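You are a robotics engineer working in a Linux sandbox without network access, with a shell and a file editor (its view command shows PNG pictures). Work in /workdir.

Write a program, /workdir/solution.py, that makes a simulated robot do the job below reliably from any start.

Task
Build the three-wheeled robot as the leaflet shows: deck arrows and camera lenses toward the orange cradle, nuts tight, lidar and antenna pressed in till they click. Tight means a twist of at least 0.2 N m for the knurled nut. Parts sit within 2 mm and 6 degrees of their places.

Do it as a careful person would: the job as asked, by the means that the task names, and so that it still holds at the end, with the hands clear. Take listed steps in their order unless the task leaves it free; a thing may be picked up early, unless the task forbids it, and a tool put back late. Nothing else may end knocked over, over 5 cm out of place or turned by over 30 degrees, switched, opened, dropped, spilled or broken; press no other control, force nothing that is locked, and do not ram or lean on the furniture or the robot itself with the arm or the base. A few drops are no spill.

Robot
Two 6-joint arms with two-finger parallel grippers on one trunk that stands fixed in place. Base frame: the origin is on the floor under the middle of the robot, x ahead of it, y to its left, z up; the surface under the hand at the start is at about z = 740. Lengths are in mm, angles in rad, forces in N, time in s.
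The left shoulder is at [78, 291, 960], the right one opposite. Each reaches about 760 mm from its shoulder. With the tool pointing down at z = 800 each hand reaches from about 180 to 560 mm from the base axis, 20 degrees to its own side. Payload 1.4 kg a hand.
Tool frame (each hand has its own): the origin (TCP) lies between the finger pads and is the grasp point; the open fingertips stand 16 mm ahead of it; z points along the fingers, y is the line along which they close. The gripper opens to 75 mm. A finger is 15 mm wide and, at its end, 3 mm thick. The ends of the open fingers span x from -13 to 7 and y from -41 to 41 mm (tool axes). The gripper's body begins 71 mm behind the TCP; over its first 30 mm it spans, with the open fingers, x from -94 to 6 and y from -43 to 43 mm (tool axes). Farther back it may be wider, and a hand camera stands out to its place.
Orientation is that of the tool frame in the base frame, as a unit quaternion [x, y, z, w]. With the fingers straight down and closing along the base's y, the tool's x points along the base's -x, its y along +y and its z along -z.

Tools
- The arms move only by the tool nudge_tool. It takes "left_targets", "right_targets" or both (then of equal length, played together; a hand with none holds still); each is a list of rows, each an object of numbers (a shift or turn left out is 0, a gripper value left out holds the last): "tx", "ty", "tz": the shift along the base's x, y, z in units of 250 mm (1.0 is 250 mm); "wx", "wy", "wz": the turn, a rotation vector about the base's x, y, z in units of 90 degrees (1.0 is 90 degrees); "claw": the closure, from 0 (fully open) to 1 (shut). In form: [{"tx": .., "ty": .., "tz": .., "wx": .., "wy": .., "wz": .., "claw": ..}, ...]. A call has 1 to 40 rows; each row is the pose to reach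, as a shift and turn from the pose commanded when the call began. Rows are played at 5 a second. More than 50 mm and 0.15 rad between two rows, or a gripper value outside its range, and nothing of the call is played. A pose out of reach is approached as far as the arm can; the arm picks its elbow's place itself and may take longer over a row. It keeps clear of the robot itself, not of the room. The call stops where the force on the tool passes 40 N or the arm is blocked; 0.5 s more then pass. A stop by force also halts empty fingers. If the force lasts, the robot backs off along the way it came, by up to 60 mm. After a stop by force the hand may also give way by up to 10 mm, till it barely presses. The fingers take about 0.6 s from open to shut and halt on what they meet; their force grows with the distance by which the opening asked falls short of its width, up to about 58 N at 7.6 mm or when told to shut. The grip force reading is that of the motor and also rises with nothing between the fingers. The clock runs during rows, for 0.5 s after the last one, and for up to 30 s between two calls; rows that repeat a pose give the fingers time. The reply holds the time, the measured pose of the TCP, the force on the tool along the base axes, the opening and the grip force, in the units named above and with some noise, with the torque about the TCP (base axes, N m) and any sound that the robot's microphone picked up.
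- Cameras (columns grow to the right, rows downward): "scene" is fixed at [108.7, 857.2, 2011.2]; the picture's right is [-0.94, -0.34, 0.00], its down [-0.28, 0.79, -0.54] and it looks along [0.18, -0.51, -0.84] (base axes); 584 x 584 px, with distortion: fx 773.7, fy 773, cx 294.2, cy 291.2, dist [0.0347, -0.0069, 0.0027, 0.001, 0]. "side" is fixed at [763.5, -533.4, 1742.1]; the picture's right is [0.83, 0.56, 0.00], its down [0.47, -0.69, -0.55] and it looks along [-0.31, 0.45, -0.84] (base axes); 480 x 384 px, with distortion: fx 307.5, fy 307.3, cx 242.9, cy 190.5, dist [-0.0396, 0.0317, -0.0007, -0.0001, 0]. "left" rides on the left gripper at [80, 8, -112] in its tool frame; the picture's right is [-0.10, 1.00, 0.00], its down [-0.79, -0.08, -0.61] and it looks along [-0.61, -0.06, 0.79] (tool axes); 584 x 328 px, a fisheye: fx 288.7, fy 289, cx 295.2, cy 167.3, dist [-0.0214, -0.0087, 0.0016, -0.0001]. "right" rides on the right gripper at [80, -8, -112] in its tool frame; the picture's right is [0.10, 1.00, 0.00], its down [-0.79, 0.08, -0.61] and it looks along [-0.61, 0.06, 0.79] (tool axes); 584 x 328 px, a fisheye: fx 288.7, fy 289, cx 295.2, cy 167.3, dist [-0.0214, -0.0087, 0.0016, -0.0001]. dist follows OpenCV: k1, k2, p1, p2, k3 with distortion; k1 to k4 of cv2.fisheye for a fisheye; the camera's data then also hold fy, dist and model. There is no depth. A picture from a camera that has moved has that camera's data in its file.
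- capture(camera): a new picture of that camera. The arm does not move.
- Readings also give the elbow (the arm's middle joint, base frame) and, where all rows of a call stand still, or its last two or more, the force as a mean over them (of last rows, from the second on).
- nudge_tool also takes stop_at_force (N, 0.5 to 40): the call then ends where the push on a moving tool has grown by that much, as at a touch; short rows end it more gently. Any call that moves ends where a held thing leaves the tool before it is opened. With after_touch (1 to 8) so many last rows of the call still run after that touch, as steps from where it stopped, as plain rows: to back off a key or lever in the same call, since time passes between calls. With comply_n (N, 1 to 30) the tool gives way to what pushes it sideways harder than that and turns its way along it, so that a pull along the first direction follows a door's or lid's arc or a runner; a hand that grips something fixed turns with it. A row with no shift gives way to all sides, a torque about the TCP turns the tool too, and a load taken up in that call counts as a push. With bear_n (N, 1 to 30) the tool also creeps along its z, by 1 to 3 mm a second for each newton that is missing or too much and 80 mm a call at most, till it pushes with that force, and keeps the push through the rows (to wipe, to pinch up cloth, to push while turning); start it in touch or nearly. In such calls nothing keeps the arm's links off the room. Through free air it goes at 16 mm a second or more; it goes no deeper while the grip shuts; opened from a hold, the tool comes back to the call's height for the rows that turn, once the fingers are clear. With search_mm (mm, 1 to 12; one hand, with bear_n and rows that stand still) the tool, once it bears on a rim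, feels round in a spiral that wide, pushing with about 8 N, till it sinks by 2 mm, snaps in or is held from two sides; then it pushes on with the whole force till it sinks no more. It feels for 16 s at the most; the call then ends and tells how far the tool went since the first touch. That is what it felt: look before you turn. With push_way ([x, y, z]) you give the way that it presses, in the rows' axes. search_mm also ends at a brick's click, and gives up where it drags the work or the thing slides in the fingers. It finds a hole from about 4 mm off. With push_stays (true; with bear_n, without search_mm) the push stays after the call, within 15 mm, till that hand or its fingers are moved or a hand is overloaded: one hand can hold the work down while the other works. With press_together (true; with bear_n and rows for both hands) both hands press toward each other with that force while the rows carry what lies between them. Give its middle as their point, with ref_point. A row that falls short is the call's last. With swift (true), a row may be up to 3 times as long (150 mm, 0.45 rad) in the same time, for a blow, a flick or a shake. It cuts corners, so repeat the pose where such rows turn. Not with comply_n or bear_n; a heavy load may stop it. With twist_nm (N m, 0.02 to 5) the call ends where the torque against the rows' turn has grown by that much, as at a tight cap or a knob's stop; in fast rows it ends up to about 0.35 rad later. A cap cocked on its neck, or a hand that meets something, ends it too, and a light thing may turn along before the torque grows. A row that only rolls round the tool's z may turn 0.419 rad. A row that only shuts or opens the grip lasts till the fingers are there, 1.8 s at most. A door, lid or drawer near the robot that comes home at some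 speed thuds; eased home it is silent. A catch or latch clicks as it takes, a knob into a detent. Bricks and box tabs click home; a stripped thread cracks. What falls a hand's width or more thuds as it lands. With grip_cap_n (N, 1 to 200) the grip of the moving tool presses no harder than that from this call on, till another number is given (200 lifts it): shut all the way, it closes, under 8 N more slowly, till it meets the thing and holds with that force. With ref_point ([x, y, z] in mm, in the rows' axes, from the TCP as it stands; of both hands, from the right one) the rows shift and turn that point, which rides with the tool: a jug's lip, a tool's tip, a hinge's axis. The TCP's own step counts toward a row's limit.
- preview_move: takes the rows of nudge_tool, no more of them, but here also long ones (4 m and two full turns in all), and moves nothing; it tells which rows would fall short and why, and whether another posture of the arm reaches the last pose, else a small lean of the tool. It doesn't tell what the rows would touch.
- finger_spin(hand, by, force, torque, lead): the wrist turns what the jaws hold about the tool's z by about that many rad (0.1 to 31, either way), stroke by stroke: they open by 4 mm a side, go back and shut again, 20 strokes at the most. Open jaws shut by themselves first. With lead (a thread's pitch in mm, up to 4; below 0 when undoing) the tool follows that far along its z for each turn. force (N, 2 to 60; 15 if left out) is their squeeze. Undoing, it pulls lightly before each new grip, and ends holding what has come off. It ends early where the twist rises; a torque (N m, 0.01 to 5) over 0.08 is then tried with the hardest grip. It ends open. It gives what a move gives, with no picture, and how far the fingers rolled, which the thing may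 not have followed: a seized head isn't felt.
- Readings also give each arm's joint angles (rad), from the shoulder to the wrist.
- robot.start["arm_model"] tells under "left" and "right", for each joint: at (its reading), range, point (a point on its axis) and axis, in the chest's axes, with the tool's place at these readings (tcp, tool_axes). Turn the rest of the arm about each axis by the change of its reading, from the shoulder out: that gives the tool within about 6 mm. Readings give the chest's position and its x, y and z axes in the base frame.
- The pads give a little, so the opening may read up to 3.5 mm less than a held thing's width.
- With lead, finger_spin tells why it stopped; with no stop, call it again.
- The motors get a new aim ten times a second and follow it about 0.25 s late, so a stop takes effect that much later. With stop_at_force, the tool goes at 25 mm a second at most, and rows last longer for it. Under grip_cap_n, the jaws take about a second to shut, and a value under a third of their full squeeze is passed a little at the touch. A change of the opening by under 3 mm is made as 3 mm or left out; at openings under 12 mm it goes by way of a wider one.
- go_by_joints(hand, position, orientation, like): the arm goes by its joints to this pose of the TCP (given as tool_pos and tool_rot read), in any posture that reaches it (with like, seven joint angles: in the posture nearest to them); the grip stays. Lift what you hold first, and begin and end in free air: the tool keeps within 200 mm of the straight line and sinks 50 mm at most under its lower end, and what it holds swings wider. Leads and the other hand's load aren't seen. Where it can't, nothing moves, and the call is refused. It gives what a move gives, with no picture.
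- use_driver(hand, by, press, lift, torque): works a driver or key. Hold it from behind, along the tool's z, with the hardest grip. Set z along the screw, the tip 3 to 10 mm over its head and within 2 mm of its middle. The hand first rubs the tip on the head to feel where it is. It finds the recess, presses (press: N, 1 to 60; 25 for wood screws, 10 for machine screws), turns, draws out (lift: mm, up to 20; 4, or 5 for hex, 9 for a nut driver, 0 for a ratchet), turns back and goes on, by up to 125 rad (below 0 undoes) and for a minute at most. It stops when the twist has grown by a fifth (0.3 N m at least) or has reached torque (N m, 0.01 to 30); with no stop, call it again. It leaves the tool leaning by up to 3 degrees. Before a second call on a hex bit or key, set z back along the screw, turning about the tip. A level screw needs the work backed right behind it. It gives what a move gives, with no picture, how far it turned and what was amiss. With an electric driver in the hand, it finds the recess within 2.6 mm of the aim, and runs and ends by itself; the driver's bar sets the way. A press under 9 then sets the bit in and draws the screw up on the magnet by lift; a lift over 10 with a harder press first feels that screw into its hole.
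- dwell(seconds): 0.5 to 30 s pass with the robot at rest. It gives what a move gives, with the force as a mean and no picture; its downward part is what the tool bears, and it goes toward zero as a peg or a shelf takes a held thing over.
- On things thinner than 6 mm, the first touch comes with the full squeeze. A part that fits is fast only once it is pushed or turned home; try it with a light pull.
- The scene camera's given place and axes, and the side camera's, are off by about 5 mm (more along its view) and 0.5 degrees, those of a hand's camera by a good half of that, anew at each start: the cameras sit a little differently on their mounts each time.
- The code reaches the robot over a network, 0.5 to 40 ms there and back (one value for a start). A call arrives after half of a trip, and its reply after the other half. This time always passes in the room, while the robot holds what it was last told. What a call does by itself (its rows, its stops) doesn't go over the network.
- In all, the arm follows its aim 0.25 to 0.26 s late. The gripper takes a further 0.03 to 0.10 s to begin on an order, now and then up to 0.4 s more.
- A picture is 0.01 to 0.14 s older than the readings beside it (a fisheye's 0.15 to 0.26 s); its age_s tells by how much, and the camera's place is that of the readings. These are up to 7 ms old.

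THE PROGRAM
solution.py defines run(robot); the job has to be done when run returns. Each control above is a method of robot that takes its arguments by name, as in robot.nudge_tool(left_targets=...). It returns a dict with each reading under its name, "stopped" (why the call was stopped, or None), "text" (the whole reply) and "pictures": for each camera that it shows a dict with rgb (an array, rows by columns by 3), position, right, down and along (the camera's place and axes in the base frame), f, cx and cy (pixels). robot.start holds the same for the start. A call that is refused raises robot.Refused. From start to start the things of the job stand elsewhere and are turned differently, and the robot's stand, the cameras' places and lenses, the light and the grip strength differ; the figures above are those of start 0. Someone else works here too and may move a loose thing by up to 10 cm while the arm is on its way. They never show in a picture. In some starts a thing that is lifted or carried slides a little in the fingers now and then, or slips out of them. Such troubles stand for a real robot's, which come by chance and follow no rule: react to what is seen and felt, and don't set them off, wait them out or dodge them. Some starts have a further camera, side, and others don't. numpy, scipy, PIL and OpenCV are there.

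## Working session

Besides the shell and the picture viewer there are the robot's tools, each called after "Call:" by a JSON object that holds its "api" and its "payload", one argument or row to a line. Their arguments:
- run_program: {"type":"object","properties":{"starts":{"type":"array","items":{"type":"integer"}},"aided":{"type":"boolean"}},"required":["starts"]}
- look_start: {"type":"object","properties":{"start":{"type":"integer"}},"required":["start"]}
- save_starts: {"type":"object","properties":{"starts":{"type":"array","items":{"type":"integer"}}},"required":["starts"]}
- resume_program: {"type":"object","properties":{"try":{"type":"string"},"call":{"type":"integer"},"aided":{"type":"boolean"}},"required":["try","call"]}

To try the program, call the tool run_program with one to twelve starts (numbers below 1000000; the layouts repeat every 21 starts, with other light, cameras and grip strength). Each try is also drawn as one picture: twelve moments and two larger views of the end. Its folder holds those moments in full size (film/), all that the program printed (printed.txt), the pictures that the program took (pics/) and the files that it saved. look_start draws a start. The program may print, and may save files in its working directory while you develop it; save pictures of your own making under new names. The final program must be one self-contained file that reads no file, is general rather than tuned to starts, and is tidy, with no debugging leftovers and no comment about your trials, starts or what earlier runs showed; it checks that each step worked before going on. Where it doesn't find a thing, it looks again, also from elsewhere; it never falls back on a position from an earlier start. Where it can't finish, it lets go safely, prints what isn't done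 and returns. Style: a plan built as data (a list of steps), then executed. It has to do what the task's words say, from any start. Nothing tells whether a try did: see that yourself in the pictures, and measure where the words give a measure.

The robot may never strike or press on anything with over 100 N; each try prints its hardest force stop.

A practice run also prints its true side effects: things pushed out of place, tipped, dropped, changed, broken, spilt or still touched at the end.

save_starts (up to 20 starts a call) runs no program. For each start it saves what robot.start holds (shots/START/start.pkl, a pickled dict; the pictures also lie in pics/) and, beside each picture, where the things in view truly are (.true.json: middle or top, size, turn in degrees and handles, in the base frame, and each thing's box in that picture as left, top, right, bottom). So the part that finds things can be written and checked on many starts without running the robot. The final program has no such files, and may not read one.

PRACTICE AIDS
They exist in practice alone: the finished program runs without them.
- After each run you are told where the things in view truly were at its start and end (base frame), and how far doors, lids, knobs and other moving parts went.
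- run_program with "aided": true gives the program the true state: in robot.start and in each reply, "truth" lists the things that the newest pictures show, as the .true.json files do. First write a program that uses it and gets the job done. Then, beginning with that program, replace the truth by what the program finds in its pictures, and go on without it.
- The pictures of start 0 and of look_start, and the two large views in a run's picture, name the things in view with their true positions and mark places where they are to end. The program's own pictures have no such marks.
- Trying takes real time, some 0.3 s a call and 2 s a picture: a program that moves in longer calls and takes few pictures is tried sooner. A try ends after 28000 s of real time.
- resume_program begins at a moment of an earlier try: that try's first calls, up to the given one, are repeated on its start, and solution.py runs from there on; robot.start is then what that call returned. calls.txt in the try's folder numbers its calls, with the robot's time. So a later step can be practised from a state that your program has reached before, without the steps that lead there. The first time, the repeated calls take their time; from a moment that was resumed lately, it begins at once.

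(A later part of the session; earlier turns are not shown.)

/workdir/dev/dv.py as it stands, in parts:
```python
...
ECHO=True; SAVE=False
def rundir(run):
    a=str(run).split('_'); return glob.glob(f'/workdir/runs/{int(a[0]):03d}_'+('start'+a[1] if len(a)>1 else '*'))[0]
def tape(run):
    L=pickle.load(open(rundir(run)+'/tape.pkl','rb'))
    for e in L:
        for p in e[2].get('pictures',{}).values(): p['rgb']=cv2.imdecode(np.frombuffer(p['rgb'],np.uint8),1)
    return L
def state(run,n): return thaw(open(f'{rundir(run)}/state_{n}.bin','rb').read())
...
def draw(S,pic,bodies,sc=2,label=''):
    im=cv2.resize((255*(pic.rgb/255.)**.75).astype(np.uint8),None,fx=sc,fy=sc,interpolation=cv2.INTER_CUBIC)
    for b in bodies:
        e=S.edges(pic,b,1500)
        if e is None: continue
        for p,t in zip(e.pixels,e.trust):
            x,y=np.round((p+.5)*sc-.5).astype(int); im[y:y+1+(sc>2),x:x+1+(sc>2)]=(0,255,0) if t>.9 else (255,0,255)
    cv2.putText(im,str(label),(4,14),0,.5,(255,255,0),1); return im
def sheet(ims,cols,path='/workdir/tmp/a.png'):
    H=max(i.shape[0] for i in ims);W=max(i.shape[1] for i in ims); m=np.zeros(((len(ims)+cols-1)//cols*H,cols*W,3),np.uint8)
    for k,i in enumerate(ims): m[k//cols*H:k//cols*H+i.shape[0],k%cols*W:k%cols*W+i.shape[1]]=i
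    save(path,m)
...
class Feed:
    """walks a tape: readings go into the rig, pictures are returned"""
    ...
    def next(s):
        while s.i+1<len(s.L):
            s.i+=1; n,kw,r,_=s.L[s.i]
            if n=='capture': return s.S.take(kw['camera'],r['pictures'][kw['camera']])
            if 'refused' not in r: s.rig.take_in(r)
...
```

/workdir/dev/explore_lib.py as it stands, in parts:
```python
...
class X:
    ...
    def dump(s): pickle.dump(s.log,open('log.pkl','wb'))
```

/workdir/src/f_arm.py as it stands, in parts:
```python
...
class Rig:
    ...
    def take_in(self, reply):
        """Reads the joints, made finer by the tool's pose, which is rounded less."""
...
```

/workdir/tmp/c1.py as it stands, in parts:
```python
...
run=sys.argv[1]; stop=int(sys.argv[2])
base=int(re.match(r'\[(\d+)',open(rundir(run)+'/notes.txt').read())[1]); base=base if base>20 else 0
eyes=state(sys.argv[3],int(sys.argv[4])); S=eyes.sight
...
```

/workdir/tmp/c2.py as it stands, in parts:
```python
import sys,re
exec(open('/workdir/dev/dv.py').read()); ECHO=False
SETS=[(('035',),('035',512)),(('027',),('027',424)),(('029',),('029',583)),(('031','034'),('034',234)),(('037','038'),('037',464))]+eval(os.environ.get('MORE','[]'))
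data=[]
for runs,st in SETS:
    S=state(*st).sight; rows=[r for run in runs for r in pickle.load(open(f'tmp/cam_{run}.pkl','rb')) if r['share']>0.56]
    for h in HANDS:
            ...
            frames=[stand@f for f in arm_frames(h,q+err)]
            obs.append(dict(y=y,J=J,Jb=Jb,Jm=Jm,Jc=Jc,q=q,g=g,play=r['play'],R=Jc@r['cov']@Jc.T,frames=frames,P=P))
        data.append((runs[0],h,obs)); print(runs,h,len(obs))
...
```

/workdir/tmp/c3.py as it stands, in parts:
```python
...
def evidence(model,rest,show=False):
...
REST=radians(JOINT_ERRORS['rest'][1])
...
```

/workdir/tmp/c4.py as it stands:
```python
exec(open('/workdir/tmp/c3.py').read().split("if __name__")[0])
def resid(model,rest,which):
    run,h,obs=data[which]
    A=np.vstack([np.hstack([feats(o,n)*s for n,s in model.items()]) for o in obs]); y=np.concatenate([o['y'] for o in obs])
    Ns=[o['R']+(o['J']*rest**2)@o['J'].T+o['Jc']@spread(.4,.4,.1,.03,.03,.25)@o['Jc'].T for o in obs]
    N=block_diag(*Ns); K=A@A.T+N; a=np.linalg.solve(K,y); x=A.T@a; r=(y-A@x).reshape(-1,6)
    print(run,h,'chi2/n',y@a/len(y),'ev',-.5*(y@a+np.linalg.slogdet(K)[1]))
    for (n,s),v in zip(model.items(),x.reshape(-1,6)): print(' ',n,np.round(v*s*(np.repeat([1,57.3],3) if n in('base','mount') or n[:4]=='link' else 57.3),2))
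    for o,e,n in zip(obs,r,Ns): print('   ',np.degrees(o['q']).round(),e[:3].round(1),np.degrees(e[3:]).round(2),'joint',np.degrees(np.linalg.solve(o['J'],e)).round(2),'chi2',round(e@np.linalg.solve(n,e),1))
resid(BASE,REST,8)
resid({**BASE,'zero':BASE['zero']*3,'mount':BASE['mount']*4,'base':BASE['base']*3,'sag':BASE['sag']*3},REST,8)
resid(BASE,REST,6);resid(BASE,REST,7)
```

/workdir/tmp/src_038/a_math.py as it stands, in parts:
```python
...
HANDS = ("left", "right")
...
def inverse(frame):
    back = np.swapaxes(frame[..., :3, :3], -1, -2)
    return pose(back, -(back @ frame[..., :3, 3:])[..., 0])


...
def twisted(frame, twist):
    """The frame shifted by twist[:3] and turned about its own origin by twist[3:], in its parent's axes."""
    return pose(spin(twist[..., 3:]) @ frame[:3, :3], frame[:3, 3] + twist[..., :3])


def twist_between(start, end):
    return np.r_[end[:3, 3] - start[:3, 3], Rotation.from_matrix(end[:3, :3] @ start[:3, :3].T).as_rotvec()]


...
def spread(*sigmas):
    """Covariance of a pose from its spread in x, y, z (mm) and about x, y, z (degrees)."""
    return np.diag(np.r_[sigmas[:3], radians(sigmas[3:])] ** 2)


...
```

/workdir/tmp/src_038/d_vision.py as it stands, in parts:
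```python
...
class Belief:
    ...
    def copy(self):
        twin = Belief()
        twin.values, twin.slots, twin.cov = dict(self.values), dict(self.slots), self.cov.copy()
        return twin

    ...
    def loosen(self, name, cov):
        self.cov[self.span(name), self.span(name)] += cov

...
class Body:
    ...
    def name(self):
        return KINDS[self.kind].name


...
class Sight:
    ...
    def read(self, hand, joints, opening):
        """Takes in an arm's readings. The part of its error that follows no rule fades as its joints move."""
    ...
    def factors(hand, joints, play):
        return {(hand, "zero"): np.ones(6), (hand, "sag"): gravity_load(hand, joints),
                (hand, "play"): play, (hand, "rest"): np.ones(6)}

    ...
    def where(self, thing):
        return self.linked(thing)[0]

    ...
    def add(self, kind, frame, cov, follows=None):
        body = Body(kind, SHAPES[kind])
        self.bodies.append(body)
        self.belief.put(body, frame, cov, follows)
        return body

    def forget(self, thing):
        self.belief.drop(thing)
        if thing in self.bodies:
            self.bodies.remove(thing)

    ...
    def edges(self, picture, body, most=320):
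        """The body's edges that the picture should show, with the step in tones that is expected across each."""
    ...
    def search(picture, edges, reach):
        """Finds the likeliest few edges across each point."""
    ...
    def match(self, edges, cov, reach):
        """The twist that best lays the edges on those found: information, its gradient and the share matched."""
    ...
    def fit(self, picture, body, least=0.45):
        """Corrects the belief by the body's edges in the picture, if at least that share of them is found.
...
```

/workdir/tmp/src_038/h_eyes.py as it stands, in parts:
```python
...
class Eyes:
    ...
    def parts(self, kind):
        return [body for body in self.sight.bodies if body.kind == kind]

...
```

```bash
cd /workdir; export OMP_NUM_THREADS=1; cat > tmp/c7.py <<'EOF'
"""c7.py RUN stop STATE-RUN n: camera poses against the chassis from the pictures alone"""
import sys,re
exec(open('/workdir/dev/dv.py').read()); ECHO=False
out=[]
run=sys.argv[1]; stop=int(sys.argv[2])
base=int(re.match(r'\[(\d+)',open(rundir(run)+'/notes.txt').read())[1]); base=base if base>20 else 0
eyes=state(sys.argv[3],int(sys.argv[4])); S=eyes.sight
for b in list(S.bodies):
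    if b.kind not in ('chassis','jig','racks','trunk','leaflet'): S.forget(b)
F=Feed(run,eyes.rig); 
if not base: eyes.rig.take_in(F.start)
C=S.where(eyes.chassis); ch=eyes.chassis; WIDE=spread(10,10,15,3,3,3)
while (p:=F.next()) and F.i+base<=stop:
    if p.camera in HANDS:
        prior=S.belief; S.belief=prior.copy()
        S.belief.loosen(p,np.diag(radians([.4,.5,.6,1.5,.8,.8])**2))
        e=S.edges(p,ch)
        if e is not None and len(e.index)>130 and S.fit(p,ch,0.5):
            before=S.where(ch)
            for it in range(4):
                e=S.edges(p,ch,600); S.search(p,e,4); I,g,sh=S.match(e,WIDE,4)
                S.belief.values[ch]=twisted(S.belief.values[ch],np.linalg.solve(I+np.linalg.inv(WIDE),g))
            T=C@inverse(S.where(ch))@S.where(p); cov=np.linalg.inv(I+np.linalg.inv(WIDE))
            out.append(dict(call=F.i+base,hand=p.camera,q=p.posture.joints,play=p.posture.factors[p.camera,'play'],read=p.read_pose,T=T,cov=cov,C=C,share=sh))
            tw=twist_between(before,S.where(ch))
            print(F.i+base,p.camera,round(sh,2),len(e.index),np.degrees(p.posture.joints).round(),tw[:3].round(1),np.degrees(tw[3:]).round(2),'sd',(np.sqrt(np.diag(cov))*np.repeat([1,57.3],3)).round(2))
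        S.belief=prior
    S.forget(p)
pickle.dump(out,open(f'tmp/cam_{run}.pkl','wb'))
EOF
(python tmp/c7.py 035 900 035 512 > tmp/c035.txt; python tmp/c7.py 027 460 027 424 > tmp/c027.txt; python tmp/c7.py 034 400 034 234 > tmp/c034.txt;python tmp/c7.py 038 274 037 464 > tmp/c038.txt) & (python tmp/c7.py 029 650 029 583 > tmp/c029.txt; python tmp/c7.py 031 300 034 234 > tmp/c031.txt; python tmp/c7.py 037 490 037 464 > tmp/c037.txt); wait; grep left tmp/c038.txt | sed 's/  */ /g'; python tmp/c2.py > /dev/null; cat > tmp/c8.py <<'EOF'
exec(open('/workdir/tmp/c4.py').read().split("resid(BASE,REST,8)")[0])
BASE={**BASE,'base':np.r_[20,20,10,radians([.4,.5,.1])],'zero':radians([.6,.8,.9,4,3,3])}
evidence(BASE,REST,('zero','base'))
data[:]=[data[8]]
e0=evidence(BASE,REST); res=[]
C={}
for j in range(6):
    one=np.eye(6)[j]
    C[f'slope{j+1}']=dict(slope=one*radians(2)); C[f'quad{j+1}']=dict(quad=one*radians(2))
    for k in (1,2,3,4,6,8): C[f'harm{k} j{j+1}']={f'sin{k}':one*radians(1),f'cos{k}':one*radians(1)}
    C[f'link{j} mm']={f'link{j}':np.r_[15,15,15,0,0,0]}; C[f'link{j} deg']={f'link{j}':np.r_[0,0,0,radians([2.5]*3)]}
    C[f'play{j+1}']=dict(play=BASE['play']+one*radians(.8)); C[f'sag{j+1}']=dict(sag=BASE['sag']*(1+5*one))
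for n,m in C.items(): res.append((float((evidence({**BASE,**m},REST)-e0).sum().round(1)),n))
print(sorted(res,reverse=True)[:14])
for _,n in sorted(res,reverse=True)[:1]: resid({**BASE,**C[n]},REST,0)
EOF
python tmp/c8.py | sed 's/  */ /g'
```

```text
63 left 0.84 413 [ 7. 38. 94. 36. 3. 8.] [ 0.3 -0.3 -0.2] [ 0.01 -0.05 0.05] sd [0.87 1.24 0.57 0.2 0.17 0.15]
66 left 0.85 409 [ 7. 38. 94. 35. 3. 7.] [ 0.2 -0.1 -0.1] [ 0.04 -0.06 0.06] sd [0.94 1.31 0.57 0.19 0.17 0.16]
91 left 0.76 339 [ 22. 27. 106. 39. 5. 20.] [ 0.8 -0.8 -0.4] [ 0.07 -0.1 0.26] sd [1.34 1.89 0.79 0.25 0.22 0.22]
94 left 0.77 324 [ 22. 28. 108. 35. 5. 20.] [ 0.5 -0.4 -0.1] [ 0.01 -0.14 0.23] sd [1.48 2.01 0.75 0.26 0.22 0.21]
100 left 0.75 361 [ 22. 26. 107. 40. 5. 20.] [ 0.5 -0.3 -0.1] [ 0.19 -0.15 0.23] sd [1.33 1.86 0.78 0.25 0.22 0.22]
117 left 0.56 439 [-28. 44. 76. 52. -7. -28.] [-0.3 0. 0.2] [-0.02 0.42 0.05] sd [0.4 0.21 0.37 0.22 0.32 0.14]
121 left 0.69 367 [21. 49. 75. 41. 18. 38.] [ 0.8 -1.9 -0.6] [ 0.02 -0.18 0.26] sd [0.82 2.26 0.62 0.27 0.24 0.25]
124 left 0.68 355 [21. 50. 75. 41. 17. 40.] [ 0.5 -1.1 -0.4] [ 0.05 -0.13 0.25] sd [0.81 2.3 0.61 0.27 0.24 0.25]
131 left 0.68 386 [21. 49. 74. 43. 18. 40.] [ 0.7 -1.5 -0.4] [ 0.02 -0.17 0.24] sd [0.78 2.13 0.58 0.27 0.23 0.26]
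135 left 0.57 455 [-39. 38. 96. 27. 9. 18.] [ 2.1 -1.3 -1.3] [-0.26 0. 0.51] sd [0.58 0.33 0.41 0.26 0.21 0.14]
142 left 0.63 496 [-39. 37. 95. 30. 9. 17.] [ 0.8 -0.5 -0.3] [-0.02 0.12 0.22] sd [0.56 0.32 0.44 0.24 0.23 0.13]
169 left 0.63 600 [-11. 56. 60. 42. 41. 79.] [0.6 0.2 0.1] [-0.05 -0.58 0.27] sd [0.22 0.39 0.26 0.17 0.18 0.12]
183 left 0.56 600 [-11. 56. 60. 42. 41. 79.] [0.6 0.2 0.2] [-0.15 -0.57 0.31] sd [0.24 0.4 0.27 0.19 0.18 0.13]
215 left 0.69 334 [-20. 57. 57. 56. -36. -78.] [ 1.2 -1.2 2.1] [-0.41 -0.4 0.6 ] sd [0.44 0.48 0.45 0.21 0.21 0.5 ]
219 left 0.51 490 [-17. 25. 133. -5. 42. 42.] [-1.7 1.4 0.7] [ 0.02 -0.11 0.15] sd [0.82 0.7 0.36 0.27 0.21 0.17]
222 left 0.55 444 [-17. 28. 132. -8. 43. 44.] [-0.8 -0.1 1. ] [-0.65 -0.2 0. ] sd [0.89 0.75 0.33 0.26 0.19 0.16]
230 left 0.56 522 [-16. 25. 129. 2. 45. 49.] [-1. 0.9 0.2] [0.14 0.03 0.06] sd [0.73 0.67 0.32 0.24 0.19 0.14]
233 left 0.63 174 [-17. 42. 76. 19. 21. 16.] [-1.9 -1. -1.3] [-0.5 -0.04 1.96] sd [0.73 0.42 0.4 0.22 0.22 0.58]
237 left 0.68 185 [-16. 39. 85. 9. 21. 17.] [-0.1 -1. -1.5] [-0.53 0.1 -0.02] sd [0.65 0.45 0.39 0.2 0.2 0.56]
255 left 0.81 107 [-17. 41. 77. 19. 21. 17.] [ 0.3 -0.8 -0.4] [-0.43 -0.1 -0.08] sd [0.86 1.28 0.42 0.68 0.33 0.8 ]
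271 left 0.57 600 [-32. 50. 48. 62. -18. 65.] [0.1 0. 0. ] [ 0.21 -0.28 0.07] sd [0.22 0.28 0.6 0.29 0.26 0.13]
035 left 11 chi2/n 0.41 zero [-0.28 0.42 -0.18 -0.77 -0.56 3.03] base [-6.84 0.5 -0.99 -0.07 0.02 -0.01]
035 right 11 chi2/n 0.68 zero [ 0.34 0.52 0.1 -1.98 1.12 2.85] base [-8.85 1.31 1.8 -0.11 0.04 0.01]
027 left 11 chi2/n 0.31 zero [-0.42 0.33 -0.07 -0.78 -0.64 2.53] base [ 1.38 0.36 -1.54 -0. -0.11 -0.01]
027 right 14 chi2/n 0.48 zero [ 0.24 -0.02 0.3 -1.81 1.2 2.8 ] base [-4.24 3.32 -1.76 0.1 -0.02 0.01]
029 left 8 chi2/n 0.76 zero [ 0.23 0.6 0.43 -0.07 1.22 -0.86] base [2.22 3.55 5.42 0.14 0.05 0.01]
029 right 7 chi2/n 0.34 zero [ 0.18 0.62 0.22 -0.21 0.59 2.14] base [ 0.13 -3.27 -1.44 -0.08 -0.31 0. ]
031 left 19 chi2/n 1.68 zero [-1.08 0.5 0.21 -1.72 -0.12 0.92] base [-3.94 10.04 0.17 0.18 -0.16 -0.03]
031 right 15 chi2/n 2.12 zero [-0.91 1.03 -0.91 4.5 2.02 -0.41] base [ 2.72 12.61 -1.58 -0.38 -0.06 -0.03]
037 left 20 chi2/n 3.48 zero [-0.03 -1.11 2.29 -8.05 0.38 1.52] base [-15.88 3.48 11.64 0.2 0.53 -0. ]
037 right 13 chi2/n 0.53 zero [-0.72 0.28 0.22 0.27 -1.9 2.75] base [ 6.95 0.18 -1.46 -0.32 -0.22 -0.02]
[(77.5, 'link1 mm'), (37.4, 'link4 mm'), (37.3, 'harm8 j2'), (36.5, 'link3 mm'), (35.2, 'harm6 j2'), (34.8, 'harm2 j2'), (32.2, 'harm1 j2'), (29.8, 'harm3 j2'), (27.5, 'slope2'), (25.1, 'harm4 j2'), (9.8, 'link0 mm'), (9.6, 'quad2'), (8.6, 'harm6 j4'), (5.2, 'slope1')]
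037 left chi2/n 2.0809804281510798 ev 112.58419012861485
 zero [ 0.11 1.06 1.52 -8.73 0.25 1.71]
 sag [ 0. 0.01 -0.06 0.02 -0.12 0. ]
 play [-0.08 0.02 -0.01 0.26 -0.13 0.02]
 base [-20.5 7.06 0.26 0.14 0.58 0. ]
 mount [-0.67 -2.11 4.2 0.26 0.17 0.18]
 link1 [-10.98 -3.35 13.86 0. 0. 0. ]
 [-34. -9. 100. 68. -0. 0.] [ 6.4 -4.1 1.3] [ 0.03 -0.06 -0.22] joint [-0.05 1.64 -1.63 -0.04 0.03 0.18] chi2 17.5
 [-25. 37. 65. 65. -4. -73.] [-2.8 -0.2 -1.5] [ 0.23 -0.27 0.24] joint [-0.21 -0.89 1.64 -0.88 -0.45 -0.32] chi2 5.4
 [-29. 42. 53. 77. 9. -8.] [-0.7 1.7 -3.6] [ 0.07 -0.44 -0.03] joint [ 0.09 -0.91 2.24 -1.66 -0.23 0.18] chi2 9.3
 [-11. 36. 68. 71. 23. 62.] [-1. 0.6 -0.3] [ 0.08 0.23 -0.1 ] joint [ 0.04 -0.12 0.27 0.15 -0. 0.16] chi2 2.1
 [ 7. 37. 94. 37. 3. 7.] [ 0.3 -2. 0.1] [ 0.26 -0.09 0.2 ] joint [-0.28 -0.06 0.06 -0.13 -0.38 -0.38] chi2 3.9
 [ 22. 27. 103. 40. 6. 19.] [ 3.3 -0.8 0.3] [ 0.28 -0.04 -0.01] joint [-0.36 0.42 -0.72 0.12 -0.33 -0.27] chi2 5.1
 [-28. 45. 75. 53. -7. -28.] [-3.4 -1.4 0.4] [ 0.24 -0.17 0.31] joint [-0.34 -0.65 0.99 -0.31 -0.44 -0.57] chi2 15.0
 [ 18. 39. 111. -13. 16. 35.] [-1.3 0.6 -0.1] [ 0.05 -0.25 0.27] joint [ 0.14 -0.18 0.47 -0.57 -0.08 -0.11] chi2 1.3
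 [-32. 64. 51. 34. 3. 32.] [ 1.8 2.9 -0.4] [ 0.04 0.36 -0.01] joint [ 0.38 0.35 -0.63 0.62 0.36 0.22] chi2 12.1
 [ 44. 34. 111. 11. 36. 30.] [-2.1 3.3 -2.8] [-0.81 0.6 -0.01] joint [ 0.62 1.11 -1.18 1.4 0.48 0.56] chi2 9.3
 [ 40. 30. 122. -8. 28. 30.] [-3.4 5.4 3. ] [0.21 0.51 0.25] joint [ 0.83 -0.22 -0.72 1.61 0.04 0.87] chi2 6.3
 [-1. 28. 87. 58. 10. 75.] [-4.6 -9.1 4.3] [ 1.1 -0.37 0.51] joint [-1.49 -1.18 1.28 -0.76 -1.54 -1.71] chi2 15.5
 [41. 38. 96. 30. 29. 34.] [-2.3 1.3 -0.5] [-0.37 0.2 -0.21] joint [ 0.35 0.14 -0.12 0.61 0.35 0.52] chi2 5.2
 [-16. 43. 76. 18. 23. 17.] [-4.6 -0.3 5.9] [0.63 0.07 1.84] joint [-0.26 -1.14 0.68 0.32 -1.97 -1. ] chi2 30.0
 [-17. 39. 85. 8. 22. 18.] [-15.3 -6.7 5.8] [ 0.66 -0.07 4.75] joint [-1.36 -2.8 3.71 -2.04 -5.31 -3.35] chi2 41.8
 [21. 49. 75. 41. 18. 38.] [-2.3 -0.9 2.4] [ 0.18 -0.06 0.22] joint [-0.01 -0.8 0.92 -0.29 -0.22 -0.17] chi2 3.3
 [-39. 38. 96. 27. 9. 18.] [-1.1 -2.3 -2.1] [ 0.06 -0.25 -0.19] joint [-0.43 0.23 0.15 -0.56 -0.28 -0.13] chi2 13.3
 [-11. 56. 60. 42. 41. 79.] [ 2.1 -0. -2.5] [-0.18 0.23 -0.1 ] joint [ 0.09 0.89 -1.23 0.6 0.28 0.11] chi2 14.0
 [-20. 57. 57. 56. -36. -78.] [ 0.7 0. -1.3] [-0.05 -0.26 -0.36] joint [ 0.02 0.04 0.26 -0.83 0.07 0.46] chi2 5.3
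 [-32. 50. 48. 62. -18. 65.] [ 2.5 2.1 -1.4] [-0.26 -0.07 -0.24] joint [ 0.35 -0.05 0.35 -0.64 0.42 0.47] chi2 9.8
```

```bash
cd /workdir; export OMP_NUM_THREADS=1; cat > tmp/c9.py <<'EOF'
exec(open('/workdir/tmp/c4.py').read().split("resid(BASE,REST,8)")[0])
ALL=list(data)
data[:]=[ALL[8]]; data[0][2][:]=[o for k,o in enumerate(data[0][2]) if k not in (13,14)]
L=lambda j,s=15:{f'link{j}':np.r_[s,s,s,0,0,0]}
B={**BASE,'base':np.r_[20,20,10,radians([.4,.5,.1])],'zero':radians([.6,.8,.9,6,3,3])}
Z={**B,'zero':radians([2,5,6,8,3,3])}
for n,m in dict(B=B,Z=Z,B1={**B,**L(1)},Z1={**Z,**L(1)},B13={**B,**L(1),**L(3)},B12={**B,**L(1),**L(2)},B123={**B,**L(1),**L(2),**L(3)},B14={**B,**L(1),**L(4)},B15={**B,**L(1),**L(5),'mount':BASE['mount']},Ball={**B,**L(0),**L(1),**L(2),**L(3),**L(4)},B3={**B,**L(3,30)},Z3={**Z,**L(3,30)},Z4={**Z,**L(4,30)},Z5={**Z,**L(5,30)}).items():
    print(n,end=': '); e=evidence(m,REST,('zero','base','link0','link1','link2','link3','link4','link5')); print('   ev',e.round())
EOF
python tmp/c9.py | sed 's/  */ /g;s/ 0\. 0\. 0\. \]/]/g;s/ -0\. / 0 /g'
```

```text
B: 037 left 18 chi2/n 2.41 zero [ 0.05 -0.97 1.61 -7.64 0.28 1.57] base [-15.58 1.59 11.86 0.18 0.52 0. ]
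 ev [87.]
Z: 037 left 18 chi2/n 2.34 zero [ 0.02 -1.37 2.05 -7.68 0.28 1.52] base [-14.86 1.73 11.19 0.2 0.56 0. ]
 ev [85.]
B1: 037 left 18 chi2/n 1.39 zero [ 0.27 0.81 1.18 -8.4 0.23 1.84] base [-19.32 5.41 1.78 0.14 0.55 0.01] link1 [-9.31 -4.2 11.79]
 ev [135.]
Z1: 037 left 18 chi2/n 1.35 zero [ 0.32 -0.2 2.58 -8.53 0.24 1.89] base [-19.51 5.63 2.27 0.12 0.52 0. ] link1 [-3.89 -4.72 12.07]
 ev [134.]
B13: 037 left 18 chi2/n 1.31 zero [ 0.32 0.88 1.28 -8.62 0.25 1.89] base [-18.93 5.45 8.55 0.12 0.59 0.01] link1 [-10.05 -2.32 10.71] link3 [ 1.4 -2.32 6.43]
 ev [135.]
B12: 037 left 18 chi2/n 1.34 zero [ 0.31 -0.02 0.03 -6.01 0.18 1.9 ] base [-19.31 5.19 1.53 0.09 0.57 0.01] link1 [-3.37 -2.2 12.61] link2 [10.62 -2.2 1.01]
 ev [134.]
B123: 037 left 18 chi2/n 1.26 zero [ 0.34 -0.02 0.04 -6.12 0.22 1.93] base [-18.97 5.47 8.75 0.09 0.59 0.01] link1 [-4.14 -1.64 11.38] link2 [11.26 -1.64 1.86] link3 [ 1.58 -1.64 6.37]
 ev [134.]
B14: 037 left 18 chi2/n 1.33 zero [ 0.26 0.83 1.19 -8.37 0.21 1.85] base [-19.43 5.32 3.47 0.13 0.56 0.01] link1 [-8.67 -3.5 11.58] link4 [ 0.37 -0.68 6.67]
 ev [131.]
B15: 037 left 18 chi2/n 1.33 zero [ 0.25 0.82 1.19 -8.39 0.23 1.85] base [-19.53 5.35 3.41 0.14 0.56 0.01] link1 [-9.03 -3.91 11.49] link5 [ 0.86 -0.48 6.15]
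 ev [133.]
Ball: 037 left 18 chi2/n 1.21 zero [ 0.33 -0.03 0.04 -6.14 0.18 1.94] base [-19.51 5.48 2.57 0.07 0.59 0.01] link0 [ 3.81 -1.05 5.8] link1 [-5.1 -1.05 10.61] link2 [11.38 -1.05 0.86] link3 [ 1.24 -1.05 4.32] link4 [ 1.24 -0.58 5.25]
 ev [129.]
B3: 037 left 18 chi2/n 2.07 zero [ 0.28 -1.43 2.38 -8.07 0.31 1.83] base [-16.79 2.42 20.68 0.11 0.53 0.01] link3 [ 0.21 -2.17 11.69]
 ev [96.]
Z3: 037 left 18 chi2/n 1.92 zero [ 0.36 -2.31 3.28 -8.14 0.33 1.89] base [-16.15 2.83 19.24 0.1 0.57 0. ] link3 [-0.9 -3.26 12.53]
 ev [99.]
Z4: 037 left 18 chi2/n 2.14 zero [ 0.16 -2.06 2.36 -7.45 0.25 1.71] base [-16.52 1.92 9.11 0.12 0.51 0. ] link4 [-3.47 -1.13 9.48]
 ev [87.]
Z5: 037 left 18 chi2/n 2.22 zero [ 0.03 -1.25 2.03 -7.71 0.28 1.57] base [-15.3 1.84 13.34 0.21 0.57 0. ] link5 [ 2.44 -0.84 8.08]
 ev [84.]
```

```bash
cd /workdir; export OMP_NUM_THREADS=1; cat > tmp/c10.py <<'EOF'
exec(open('/workdir/dev/dv.py').read()); ECHO=False
for run in ('037','035'):
    L=tape(run); seen=set()
    for e in L[:30]:
        for c,p in e[2].get('pictures',{}).items():
            if c in HANDS and c not in seen: seen.add(c); print(run,c,{k:v for k,v in p.items() if k in('f','fy','cx','cy','dist','age_s','model')},p['rgb'].shape)
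eyes=state('037',464); S=eyes.sight
for b in list(S.bodies):
    if b.kind not in ('chassis','jig','racks','trunk','leaflet'): S.forget(b)
F=Feed('038',eyes.rig); ch=eyes.chassis; WIDE=spread(10,10,15,3,3,3); ims=[]
while (p:=F.next()):
    if F.i+60 in (63,117,135,169,222,260,263,271):
        prior=S.belief; S.belief=prior.copy(); S.belief.loosen(p,np.diag(radians([.4,.5,.6,1.5,.8,.8])**2)); sh0=S.fit(p,ch,0.3); b0=S.belief; f0=p.focal.copy(); res=[]
        ims.append(draw(S,p,[ch,eyes.parts('jig')[0],eyes.parts('racks')[0]],1.6,F.i+60))
        for sgn in (-1,1):
          S.belief=b0.copy()
          for k in range(0,5):
            p.focal=f0*(1+sgn*.012*k)
            for it in range(5):
                e=S.edges(p,ch,900); S.search(p,e,5); I,g,sh=S.match(e,WIDE,5)
                S.belief.values[ch]=twisted(S.belief.values[ch],np.linalg.solve(I+np.linalg.inv(WIDE),g))
            res.append((sgn*k,round(float(sh),3)))
        print(F.i+60,round(sh0,2),[s for _,s in sorted(res)])
        S.belief=prior
    S.forget(p)
sheet(ims[3:4]+ims[5:],2)
EOF
python tmp/c10.py
```

```text
037 right {'f': 288.7, 'cx': 295.2, 'cy': 167.3, 'fy': 289.0, 'dist': array([-0.02, -0.01,  0.  , -0.  ]), 'model': 'fisheye', 'age_s': 0.225} (328, 584, 3)
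037 left {'f': 288.7, 'cx': 295.2, 'cy': 167.3, 'fy': 289.0, 'dist': array([-0.02, -0.01,  0.  , -0.  ]), 'model': 'fisheye', 'age_s': 0.223} (328, 584, 3)
035 right {'f': 288.7, 'cx': 295.2, 'cy': 167.3, 'fy': 289.0, 'dist': array([-0.02, -0.01,  0.  , -0.  ]), 'model': 'fisheye', 'age_s': 0.206} (328, 584, 3)
035 left {'f': 288.7, 'cx': 295.2, 'cy': 167.3, 'fy': 289.0, 'dist': array([-0.02, -0.01,  0.  , -0.  ]), 'model': 'fisheye', 'age_s': 0.214} (328, 584, 3)
63 0.0 [0.77, 0.798, 0.808, 0.834, 0.837, 0.837, 0.816, 0.791, 0.788, 0.765]
117 0.55 [0.528, 0.545, 0.562, 0.563, 0.558, 0.558, 0.545, 0.528, 0.495, 0.497]
135 0.54 [0.502, 0.506, 0.527, 0.563, 0.565, 0.565, 0.55, 0.604, 0.564, 0.537]
169 0.58 [0.58, 0.614, 0.634, 0.634, 0.632, 0.632, 0.635, 0.614, 0.578, 0.545]
222 0.53 [0.529, 0.536, 0.538, 0.551, 0.545, 0.545, 0.554, 0.54, 0.492, 0.483]
260 0.42 [0.505, 0.52, 0.504, 0.503, 0.514, 0.514, 0.484, 0.484, 0.486, 0.479]
263 0.31 [0.601, 0.61, 0.617, 0.617, 0.6, 0.6, 0.608, 0.592, 0.583, 0.56]
271 0.56 [0.565, 0.575, 0.584, 0.588, 0.571, 0.571, 0.566, 0.482, 0.494, 0.493]
```

View /workdir/tmp/a.png

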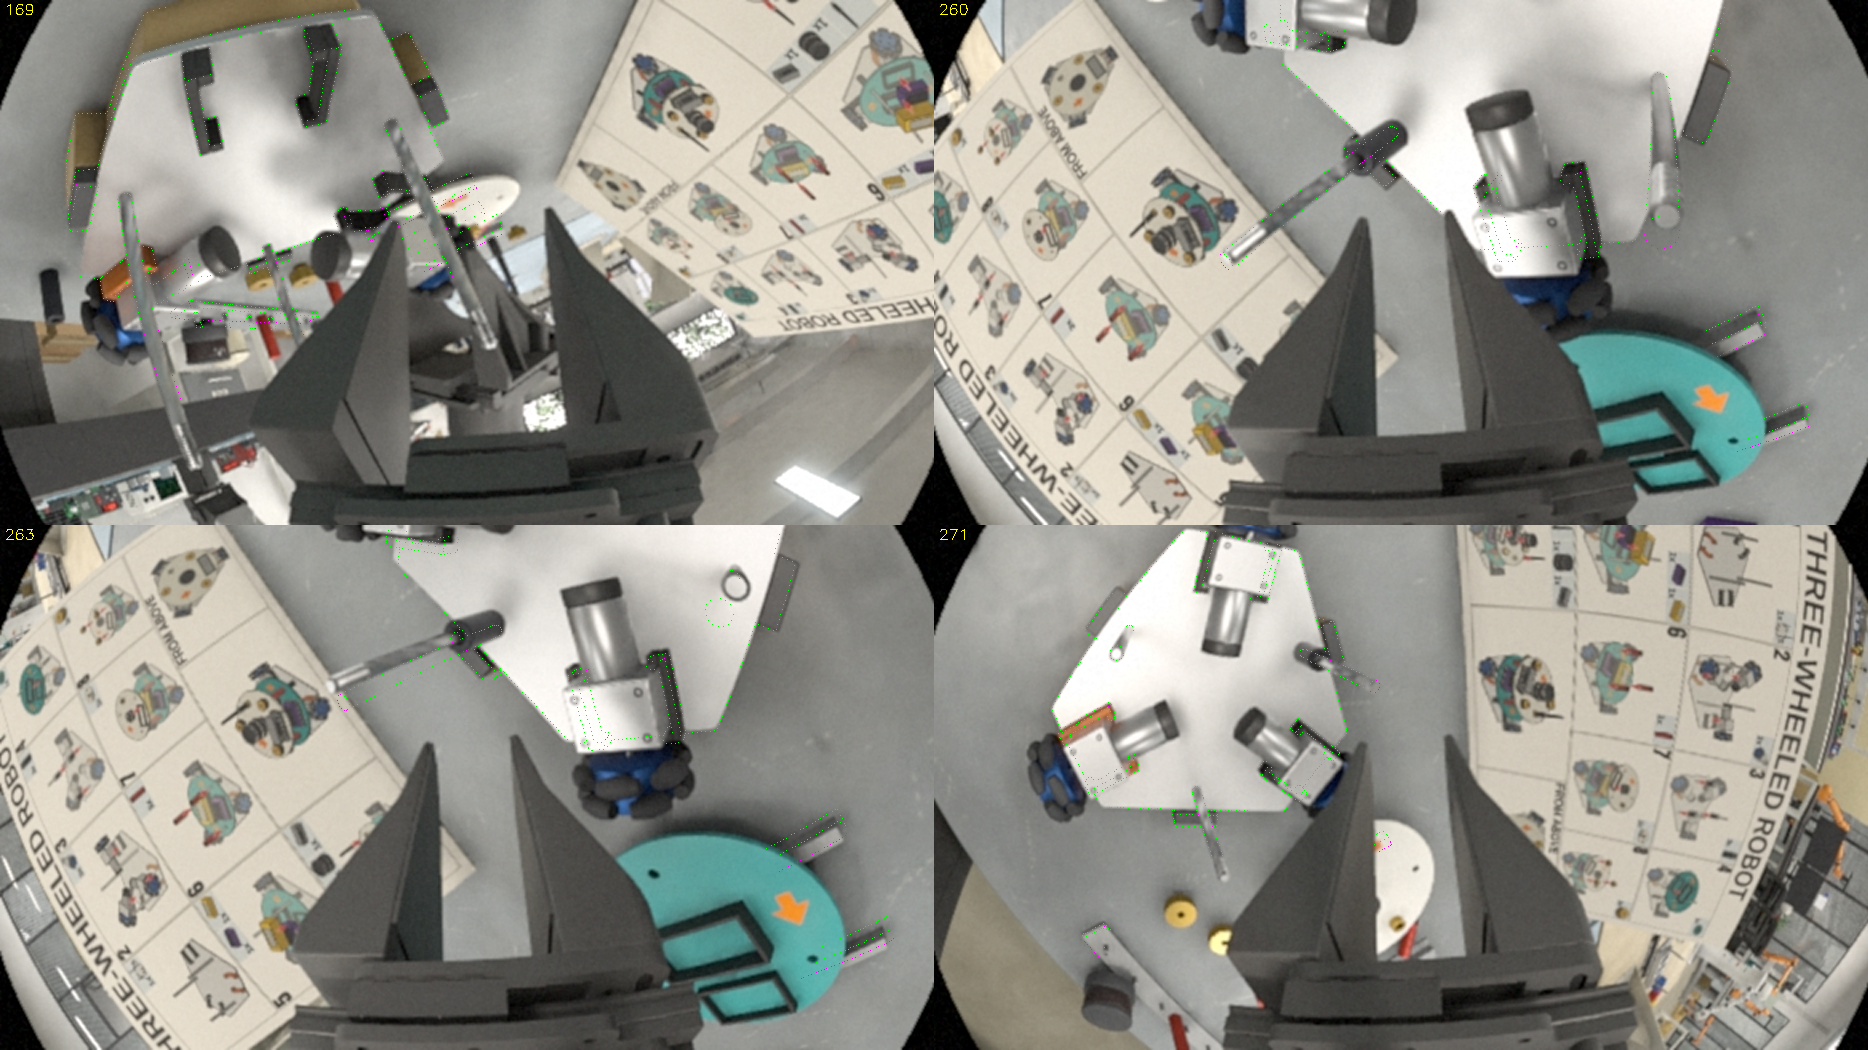

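```bash
cd /workdir; export OMP_NUM_THREADS=1; sed -i "s/obs.append(dict(y=y,/obs.append(dict(call=r['call'],y=y,/" tmp/c2.py; python tmp/c2.py >/dev/null; cat > tmp/c11.py <<'EOF'
exec(open('/workdir/tmp/c4.py').read().split("resid(BASE,REST,8)")[0])
data[8][2][:]=[o for k,o in enumerate(data[8][2]) if k not in (13,14)]
f0=feats
def feats(o,name):
    if name[:4]=='late': return o['Jc']*(o['call']>int(name[4:]))
    return f0(o,name)
L=lambda j,s=15:{f'link{j}':np.r_[s,s,s,0,0,0]}
J=np.r_[1,1,0,0,0,radians(1)]
B={**BASE,'base':np.r_[20,20,10,radians([.4,.5,.1])],'zero':radians([.6,.8,.9,6,3,3]),'late62':J,'late110':J,'late200':J}
e0=evidence(B,REST,('zero','base'))
for m in (L(1),{**L(1),**L(2)},{**L(1),**L(3)}):
    print((evidence({**B,**m},REST,('zero','base','link0','link1','link2','link3','link4','link5'))-e0).round())
for run in ('035','029','031','037'):
    r=tape(run)[0][2]; print(run,[np.degrees(r[h+'_joint angles']).round() for h in HANDS],r['chest position'],[r[h+'_tool_pos'] for h in HANDS])
    print([np.round(j['point'],1).tolist() for j in r['arm_model']['left']['joints']] if isinstance(r['arm_model']['left'],dict) and 'joints' in r['arm_model']['left'] else r['arm_model']['left'])
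EOF
python tmp/c11.py | sed 's/  */ /g;s/ 0\. 0\. 0\. \]/]/g;s/ -0\. / 0 /g'
```

```text
035 left 11 chi2/n 0.32 zero [-0.34 0.38 -0.14 -0.77 -0.48 3.01] base [-5.8 1.27 -1.76 -0.02 0.02 -0.01]
035 right 11 chi2/n 0.42 zero [-0.07 0.5 0. -1.84 1.12 2.8 ] base [-10.55 3.83 0.95 -0.1 -0.03 0 ]
027 left 11 chi2/n 0.29 zero [-0.51 0.34 0.02 -0.89 -0.62 2.49] base [ 1.84 1.13 -1. 0.03 -0.12 -0.01]
027 right 14 chi2/n 0.44 zero [ 0.22 -0.08 0.3 -1.77 1.18 2.76] base [-3.85 3.3 -1.74 0.1 -0.03 0.01]
029 left 8 chi2/n 0.71 zero [ 0.16 0.66 0.42 -0.06 1.23 -0.87] base [2.88 3.99 5.15 0.16 0.02 0. ]
029 right 7 chi2/n 0.33 zero [ 0.25 0.56 0.23 -0.18 0.51 2.2 ] base [ 0.73 -3.7 -1.48 -0.15 -0.35 0.01]
031 left 19 chi2/n 0.66 zero [-2.04 0.66 0.16 -1.64 -0.15 0.96] base [ 0.11 18.35 0.51 0.04 -0.26 -0.06]
031 right 15 chi2/n 0.91 zero [-1.65 0.79 -0.48 4.21 2.23 -0.45] base [-1.01 19.56 -2.86 0.09 0. -0.05]
037 left 18 chi2/n 2.19 zero [-0.03 -0.4 1.67 -8.11 0.23 1.59] base [-17.74 3.83 14.56 0.18 0.55 0 ]
037 right 13 chi2/n 0.47 zero [-0.75 0.3 0.14 0.33 -1.88 2.77] base [ 6.63 0.68 -1.7 -0.29 -0.23 -0.02]
035 left 11 chi2/n 0.31 zero [-0.32 0.13 0.14 -0.78 -0.48 3.03] base [-5.97 1.32 -1.22 -0.03 0. -0.01] link1 [ 1.69 -0.17 -0.29]
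035 right 11 chi2/n 0.41 zero [-0.09 0.25 0.29 -1.83 1.12 2.78] base [-10.81 3.65 1.12 -0.07 -0.07 0 ] link1 [ 1.97 0.08 -0.08]
027 left 11 chi2/n 0.28 zero [-0.52 0.18 0.21 -0.91 -0.62 2.48] base [ 1.53 1.03 -0.72 0.02 -0.13 -0.01] link1 [ 1.26 0.34 -0.03]
027 right 14 chi2/n 0.44 zero [ 0.3 0.09 0.13 -1.81 1.18 2.86] base [-3.98 3.74 -1.35 0.07 -0.05 0.01] link1 [-1. -1.13 -0.41]
029 left 8 chi2/n 0.66 zero [ 0.25 0.53 0.65 -0.06 1.13 -0.78] base [4.73 8.46 3.15 0.07 0.05 0.01] link1 [ 0.9 -5.21 2.69]
029 right 7 chi2/n 0.3 zero [ 0.24 0.36 0.42 -0.2 0.46 2.18] base [ 0.21 -3.1 0.57 -0.16 -0.43 0.01] link1 [ 1.88 -0.58 -1.97]
031 left 19 chi2/n 0.61 zero [-1.93 0.34 0.4 -1.74 -0.11 1.08] base [ 0.97 18.84 2.81 0.04 -0.27 -0.05] link1 [ 1.22 -1.62 -2.4]
031 right 15 chi2/n 0.85 zero [-1.68 0.2 0.17 4.2 2.24 -0.48] base [-0.64 20.65 0.63 0.12 -0.04 -0.05] link1 [ 4.88 -0.19 -3.35]
037 left 18 chi2/n 1.32 zero [ 0.28 0.86 1.24 -8.43 0.25 1.92] base [-19.53 6.35 2.42 0.15 0.53 0.01] link1 [-8.86 -4.63 11.53]
037 right 13 chi2/n 0.47 zero [-0.75 0.2 0.25 0.3 -1.87 2.78] base [ 6.85 0.88 -1.15 -0.27 -0.23 -0.02] link1 [ 0.46 -0.03 -0.63]
[-6. -6. -6. -6. -4. -4. -4. -3. 41. -5.]
035 left 11 chi2/n 0.31 zero [-0.32 0.04 0.01 -0.52 -0.48 3.03] base [-5.99 1.31 -1.13 -0.03 0. -0.01] link1 [ 2.3 -0.06 -0.28] link2 [ 1.24 -0.06 0.23]
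035 right 11 chi2/n 0.4 zero [-0.09 0.06 0.03 -1.3 1.09 2.78] base [-11.37 2.91 3.1 -0.06 -0.13 0 ] link1 [ 2.93 0.14 -0.36] link2 [3.14 0.14 2.06]
027 left 11 chi2/n 0.28 zero [-0.53 0.04 0.02 -0.51 -0.62 2.45] base [ 1.57 0.9 -0.78 0.03 -0.13 -0.01] link1 [2.32 0.28 0.08] link2 [1.88 0.28 0.06]
027 right 14 chi2/n 0.44 zero [ 0.3 -0.01 -0.01 -1.52 1.18 2.86] base [-3.94 3.75 -1.24 0.08 -0.05 0.01] link1 [-0.35 -0.55 -0.43] link2 [ 1.35 -0.55 0.26]
029 left 8 chi2/n 0.63 zero [ 0.24 0.14 0.11 1.08 1.1 -0.79] base [5.33 8.06 3.52 0.01 0. 0.01] link1 [ 3.62 -2.59 2.78] link2 [ 5.62 -2.59 0.47]
029 right 7 chi2/n 0.29 zero [0.21 0.11 0.08 0.53 0.49 2.15] base [-0.24 -4.27 1.95 -0.12 -0.46 0.01] link1 [ 3.57 0.15 -1.84] link2 [3.78 0.15 1.87]
031 left 19 chi2/n 0.59 zero [-1.93 0.07 0.04 -0.83 -0.13 1.08] base [ 2.16 18.39 1.11 0.03 -0.26 -0.05] link1 [ 3.11 -0.86 -1.81] link2 [ 4.06 -0.86 -0.65]
031 right 15 chi2/n 0.78 zero [-1.61 0.16 0.1 4.54 2.31 -0.42] base [ 0.54 22.64 -2.96 0.14 -0.03 -0.04] link1 [ 5.82 -0.74 -2.23] link2 [ 0.66 -0.74 -2.52]
037 left 18 chi2/n 1.27 zero [ 0.32 0 0.04 -5.96 0.2 1.98] base [-19.65 6.13 2.46 0.1 0.55 0.01] link1 [-2.72 -2.45 12.25] link2 [11.14 -2.45 1.26]
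037 right 13 chi2/n 0.47 zero [-0.75 0.05 0.05 0.7 -1.87 2.78] base [ 6.8 0.82 -1. -0.26 -0.25 -0.02] link1 [ 1.4 -0.01 -0.63] link2 [ 1.84 -0.01 0.46]
[-10. -9. -9. -10. -6. -7. -6. -4. 40. -9.]
035 left 11 chi2/n 0.3 zero [-0.35 0.1 0.08 -0.63 -0.46 3. ] base [-6.06 1.05 -0.48 0.01 0.01 -0.01] link1 [2.45 0.12 0.42] link3 [1.49 0.12 1.9]
035 right 11 chi2/n 0.41 zero [-0.12 0.2 0.22 -1.71 1.1 2.75] base [-11.22 3.63 0.75 -0.06 -0.1 0 ] link1 [ 1.81 -0.01 -0.36] link3 [-0.81 -0.01 0.44]
027 left 11 chi2/n 0.24 zero [-0.53 0.24 0.25 -0.93 -0.71 2.48] base [ 1.21 0.43 -1.78 0. -0.02 -0.01] link1 [3.04 0.59 0.34] link3 [ 1.46 0.59 -3.13]
027 right 14 chi2/n 0.43 zero [ 0.33 0.12 0.15 -1.75 1.19 2.88] base [-3.86 3.99 -2.51 0.08 -0.02 0.01] link1 [ 0.22 -0.71 -0.09] link3 [ 1.07 -0.71 -1.82]
029 left 8 chi2/n 0.56 zero [ 0.33 0.27 0.32 0.55 1.26 -0.68] base [ 1.86 6.4 3.47 0.11 -0.12 0.01] link1 [ 1.3 -1.42 1.42] link3 [-2.35 -1.42 4.1]
029 right 7 chi2/n 0.29 zero [ 0.23 0.29 0.35 -0.06 0.5 2.15] base [-0.72 -2.95 0.14 -0.14 -0.42 0.01] link1 [ 0.91 -0.5 -2.18] link3 [-1.58 -0.5 0.61]
031 left 19 chi2/n 0.6 zero [-1.93 0.26 0.32 -1.62 -0.11 1.08] base [ 0.63 18.97 1.48 0.04 -0.3 -0.05] link1 [ 0.76 -0.82 -2.58] link3 [-1.28 -0.82 -0.79]
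031 right 15 chi2/n 0.84 zero [-1.67 0.25 0.24 4.05 2.25 -0.47] base [ 0.23 20.36 3.4 0.13 -0.03 -0.05] link1 [ 4.54 0.27 -3.21] link3 [1.59 0.27 2.35]
037 left 18 chi2/n 1.22 zero [ 0.32 0.93 1.34 -8.66 0.26 1.96] base [-18.8 6.06 9.68 0.15 0.57 0.01] link1 [-9.64 -2.48 10.5] link3 [ 2.01 -2.48 7.25]
037 right 13 chi2/n 0.47 zero [-0.76 0.19 0.23 0.36 -1.86 2.77] base [ 6.17 1.51 -2.29 -0.27 -0.22 -0.02] link1 [ 1.01 -0.45 -0.41] link3 [-0.07 -0.45 -1.56]
[ -9. -10. -9. -9. -5. -8. -8. -6. 41. -9.]
035 [array([16., 13., 0., 90., 77., 90., 15.]), array([-27., 6., 0., 99., 75., 91., -26.])] [0.1, -0.1, 959.9] [[335.4, 210.3, 979.4], [280.3, -436.0, 975.9]]
{'at': [0.27384, 0.22445, 0.0, 1.5769, 1.33692, 1.56905, 0.26634], 'range': [[-2.58309, 3.01942], [-1.53589, 2.05949], [0.0, 0.0], [0.03491, 3.05433], [-1.53589, 1.53589], [0.03491, 3.10669], [-2.05949, 2.05949]], 'point': [[60.0, 300.0, -40.9], [79.2, 294.6, 0.0], [79.2, 294.6, 0.0], [135.8, 278.7, 257.4], [378.6, 210.5, 259.8], [416.9, 199.7, 185.9], [379.0, 210.3, 150.5]], 'axis': [[0.0, 0.0, -1.0], [0.2705, 0.9627, 0.0], [0.0, 0.0, 0.0], [0.2705, 0.9627, 0.0], [0.2705, 0.9627, 0.0], [0.9627, -0.2705, 0.0033], [-0.0027, 0.0026, 1.0]], 'slides': [False, False, False, False, False, False, False], 'tcp': [335.3, 210.3, 19.4], 'tool_axes': [[-1.0, 0.0076, -0.0027], [0.0076, 1.0, -0.0025], [0.0027, -0.0026, -1.0]]}
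029 [array([30., 13., 0., 90., 77., 90., 29.]), array([-34., 6., 0., 100., 76., 91., -34.])] [0.0, -0.1, 960.0] [[305.2, 136.7, 980.6], [257.6, -468.2, 976.9]]
{'at': [0.51766, 0.22585, 0.0, 1.5701, 1.34129, 1.57621, 0.50649], 'range': [[-2.58309, 3.01942], [-1.53589, 2.05949], [0.0, 0.0], [0.03491, 3.05433], [-1.53589, 1.53589], [0.03491, 3.10669], [-2.05949, 2.05949]], 'point': [[60.0, 300.0, -40.9], [77.4, 290.1, 0.0], [77.4, 290.1, 0.0], [128.7, 260.8, 257.3], [347.9, 136.0, 261.1], [382.5, 116.3, 187.2], [348.4, 136.0, 151.8]], 'axis': [[0.0, 0.0, -1.0], [0.4949, 0.869, 0.0], [0.0, 0.0, 0.0], [0.4949, 0.869, 0.0], [0.4949, 0.869, 0.0], [0.869, -0.4949, 0.0042], [-0.0064, -0.0026, 1.0]], 'slides': [False, False, False, False, False, False, False], 'tcp': [305.2, 136.8, 20.5], 'tool_axes': [[-0.9999, 0.0112, -0.0063], [0.0112, 0.9999, 0.0027], [0.0064, 0.0026, -1.0]]}
031 [array([27., 8., 0., 96., 76., 89., 26.]), array([-30., 6., 0., 98., 76., 90., -29.])] [-0.1, -0.2, 960.1] [[293.1, 157.9, 980.0], [274.6, -448.3, 977.7]]
{'at': [0.46705, 0.14818, 0.0, 1.66627, 1.3254, 1.55631, 0.45955], 'range': [[-2.58309, 3.01942], [-1.53589, 2.05949], [0.0, 0.0], [0.03491, 3.05433], [-1.53589, 1.53589], [0.03491, 3.10669], [-2.05949, 2.05949]], 'point': [[60.0, 300.0, -40.9], [77.8, 291.0, 0.0], [77.8, 291.0, 0.0], [112.7, 273.4, 261.1], [337.9, 159.8, 260.2], [373.3, 142.0, 186.3], [337.8, 159.3, 150.9]], 'axis': [[0.0, 0.0, -1.0], [0.4503, 0.8929, 0.0], [0.0, 0.0, 0.0], [0.4503, 0.8929, 0.0], [0.4503, 0.8929, 0.0], [0.8929, -0.4503, 0.0017], [0.005, 0.0137, 0.9999]], 'slides': [False, False, False, False, False, False, False], 'tcp': [293.2, 157.9, 20.1], 'tool_axes': [[-1.0, 0.0076, 0.0049], [0.0075, 0.9999, -0.0138], [-0.005, -0.0137, -0.9999]]}
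037 [array([27., 10., 0., 87., 85., 89., 27.]), array([-30., 6., 0., 94., 81., 91., -29.])] [-0.1, -0.0, 959.9] [[290.4, 156.8, 1013.6], [269.8, -449.5, 1002.3]]
{'at': [0.47473, 0.16877, 0.0, 1.5125, 1.47969, 1.55683, 0.46164], 'range': [[-2.58309, 3.01942], [-1.53589, 2.05949], [0.0, 0.0], [0.03491, 3.05433], [-1.53589, 1.53589], [0.03491, 3.10669], [-2.05949, 2.05949]], 'point': [[60.0, 300.0, -40.9], [77.8, 290.8, 0.0], [77.8, 290.8, 0.0], [117.2, 270.6, 260.2], [339.7, 156.2, 292.8], [373.6, 138.9, 218.1], [337.6, 156.8, 183.6]], 'axis': [[0.0, 0.0, -1.0], [0.4571, 0.8894, 0.0], [0.0, 0.0, 0.0], [0.4571, 0.8894, 0.0], [0.4571, 0.8894, 0.0], [0.8893, -0.457, -0.0196], [0.0238, 0.0035, 0.9997]], 'slides': [False, False, False, False, False, False, False], 'tcp': [290.5, 156.9, 53.6], 'tool_axes': [[-0.9996, 0.013, 0.0237], [0.0129, 0.9999, -0.0038], [-0.0238, -0.0035, -0.9997]]}
```

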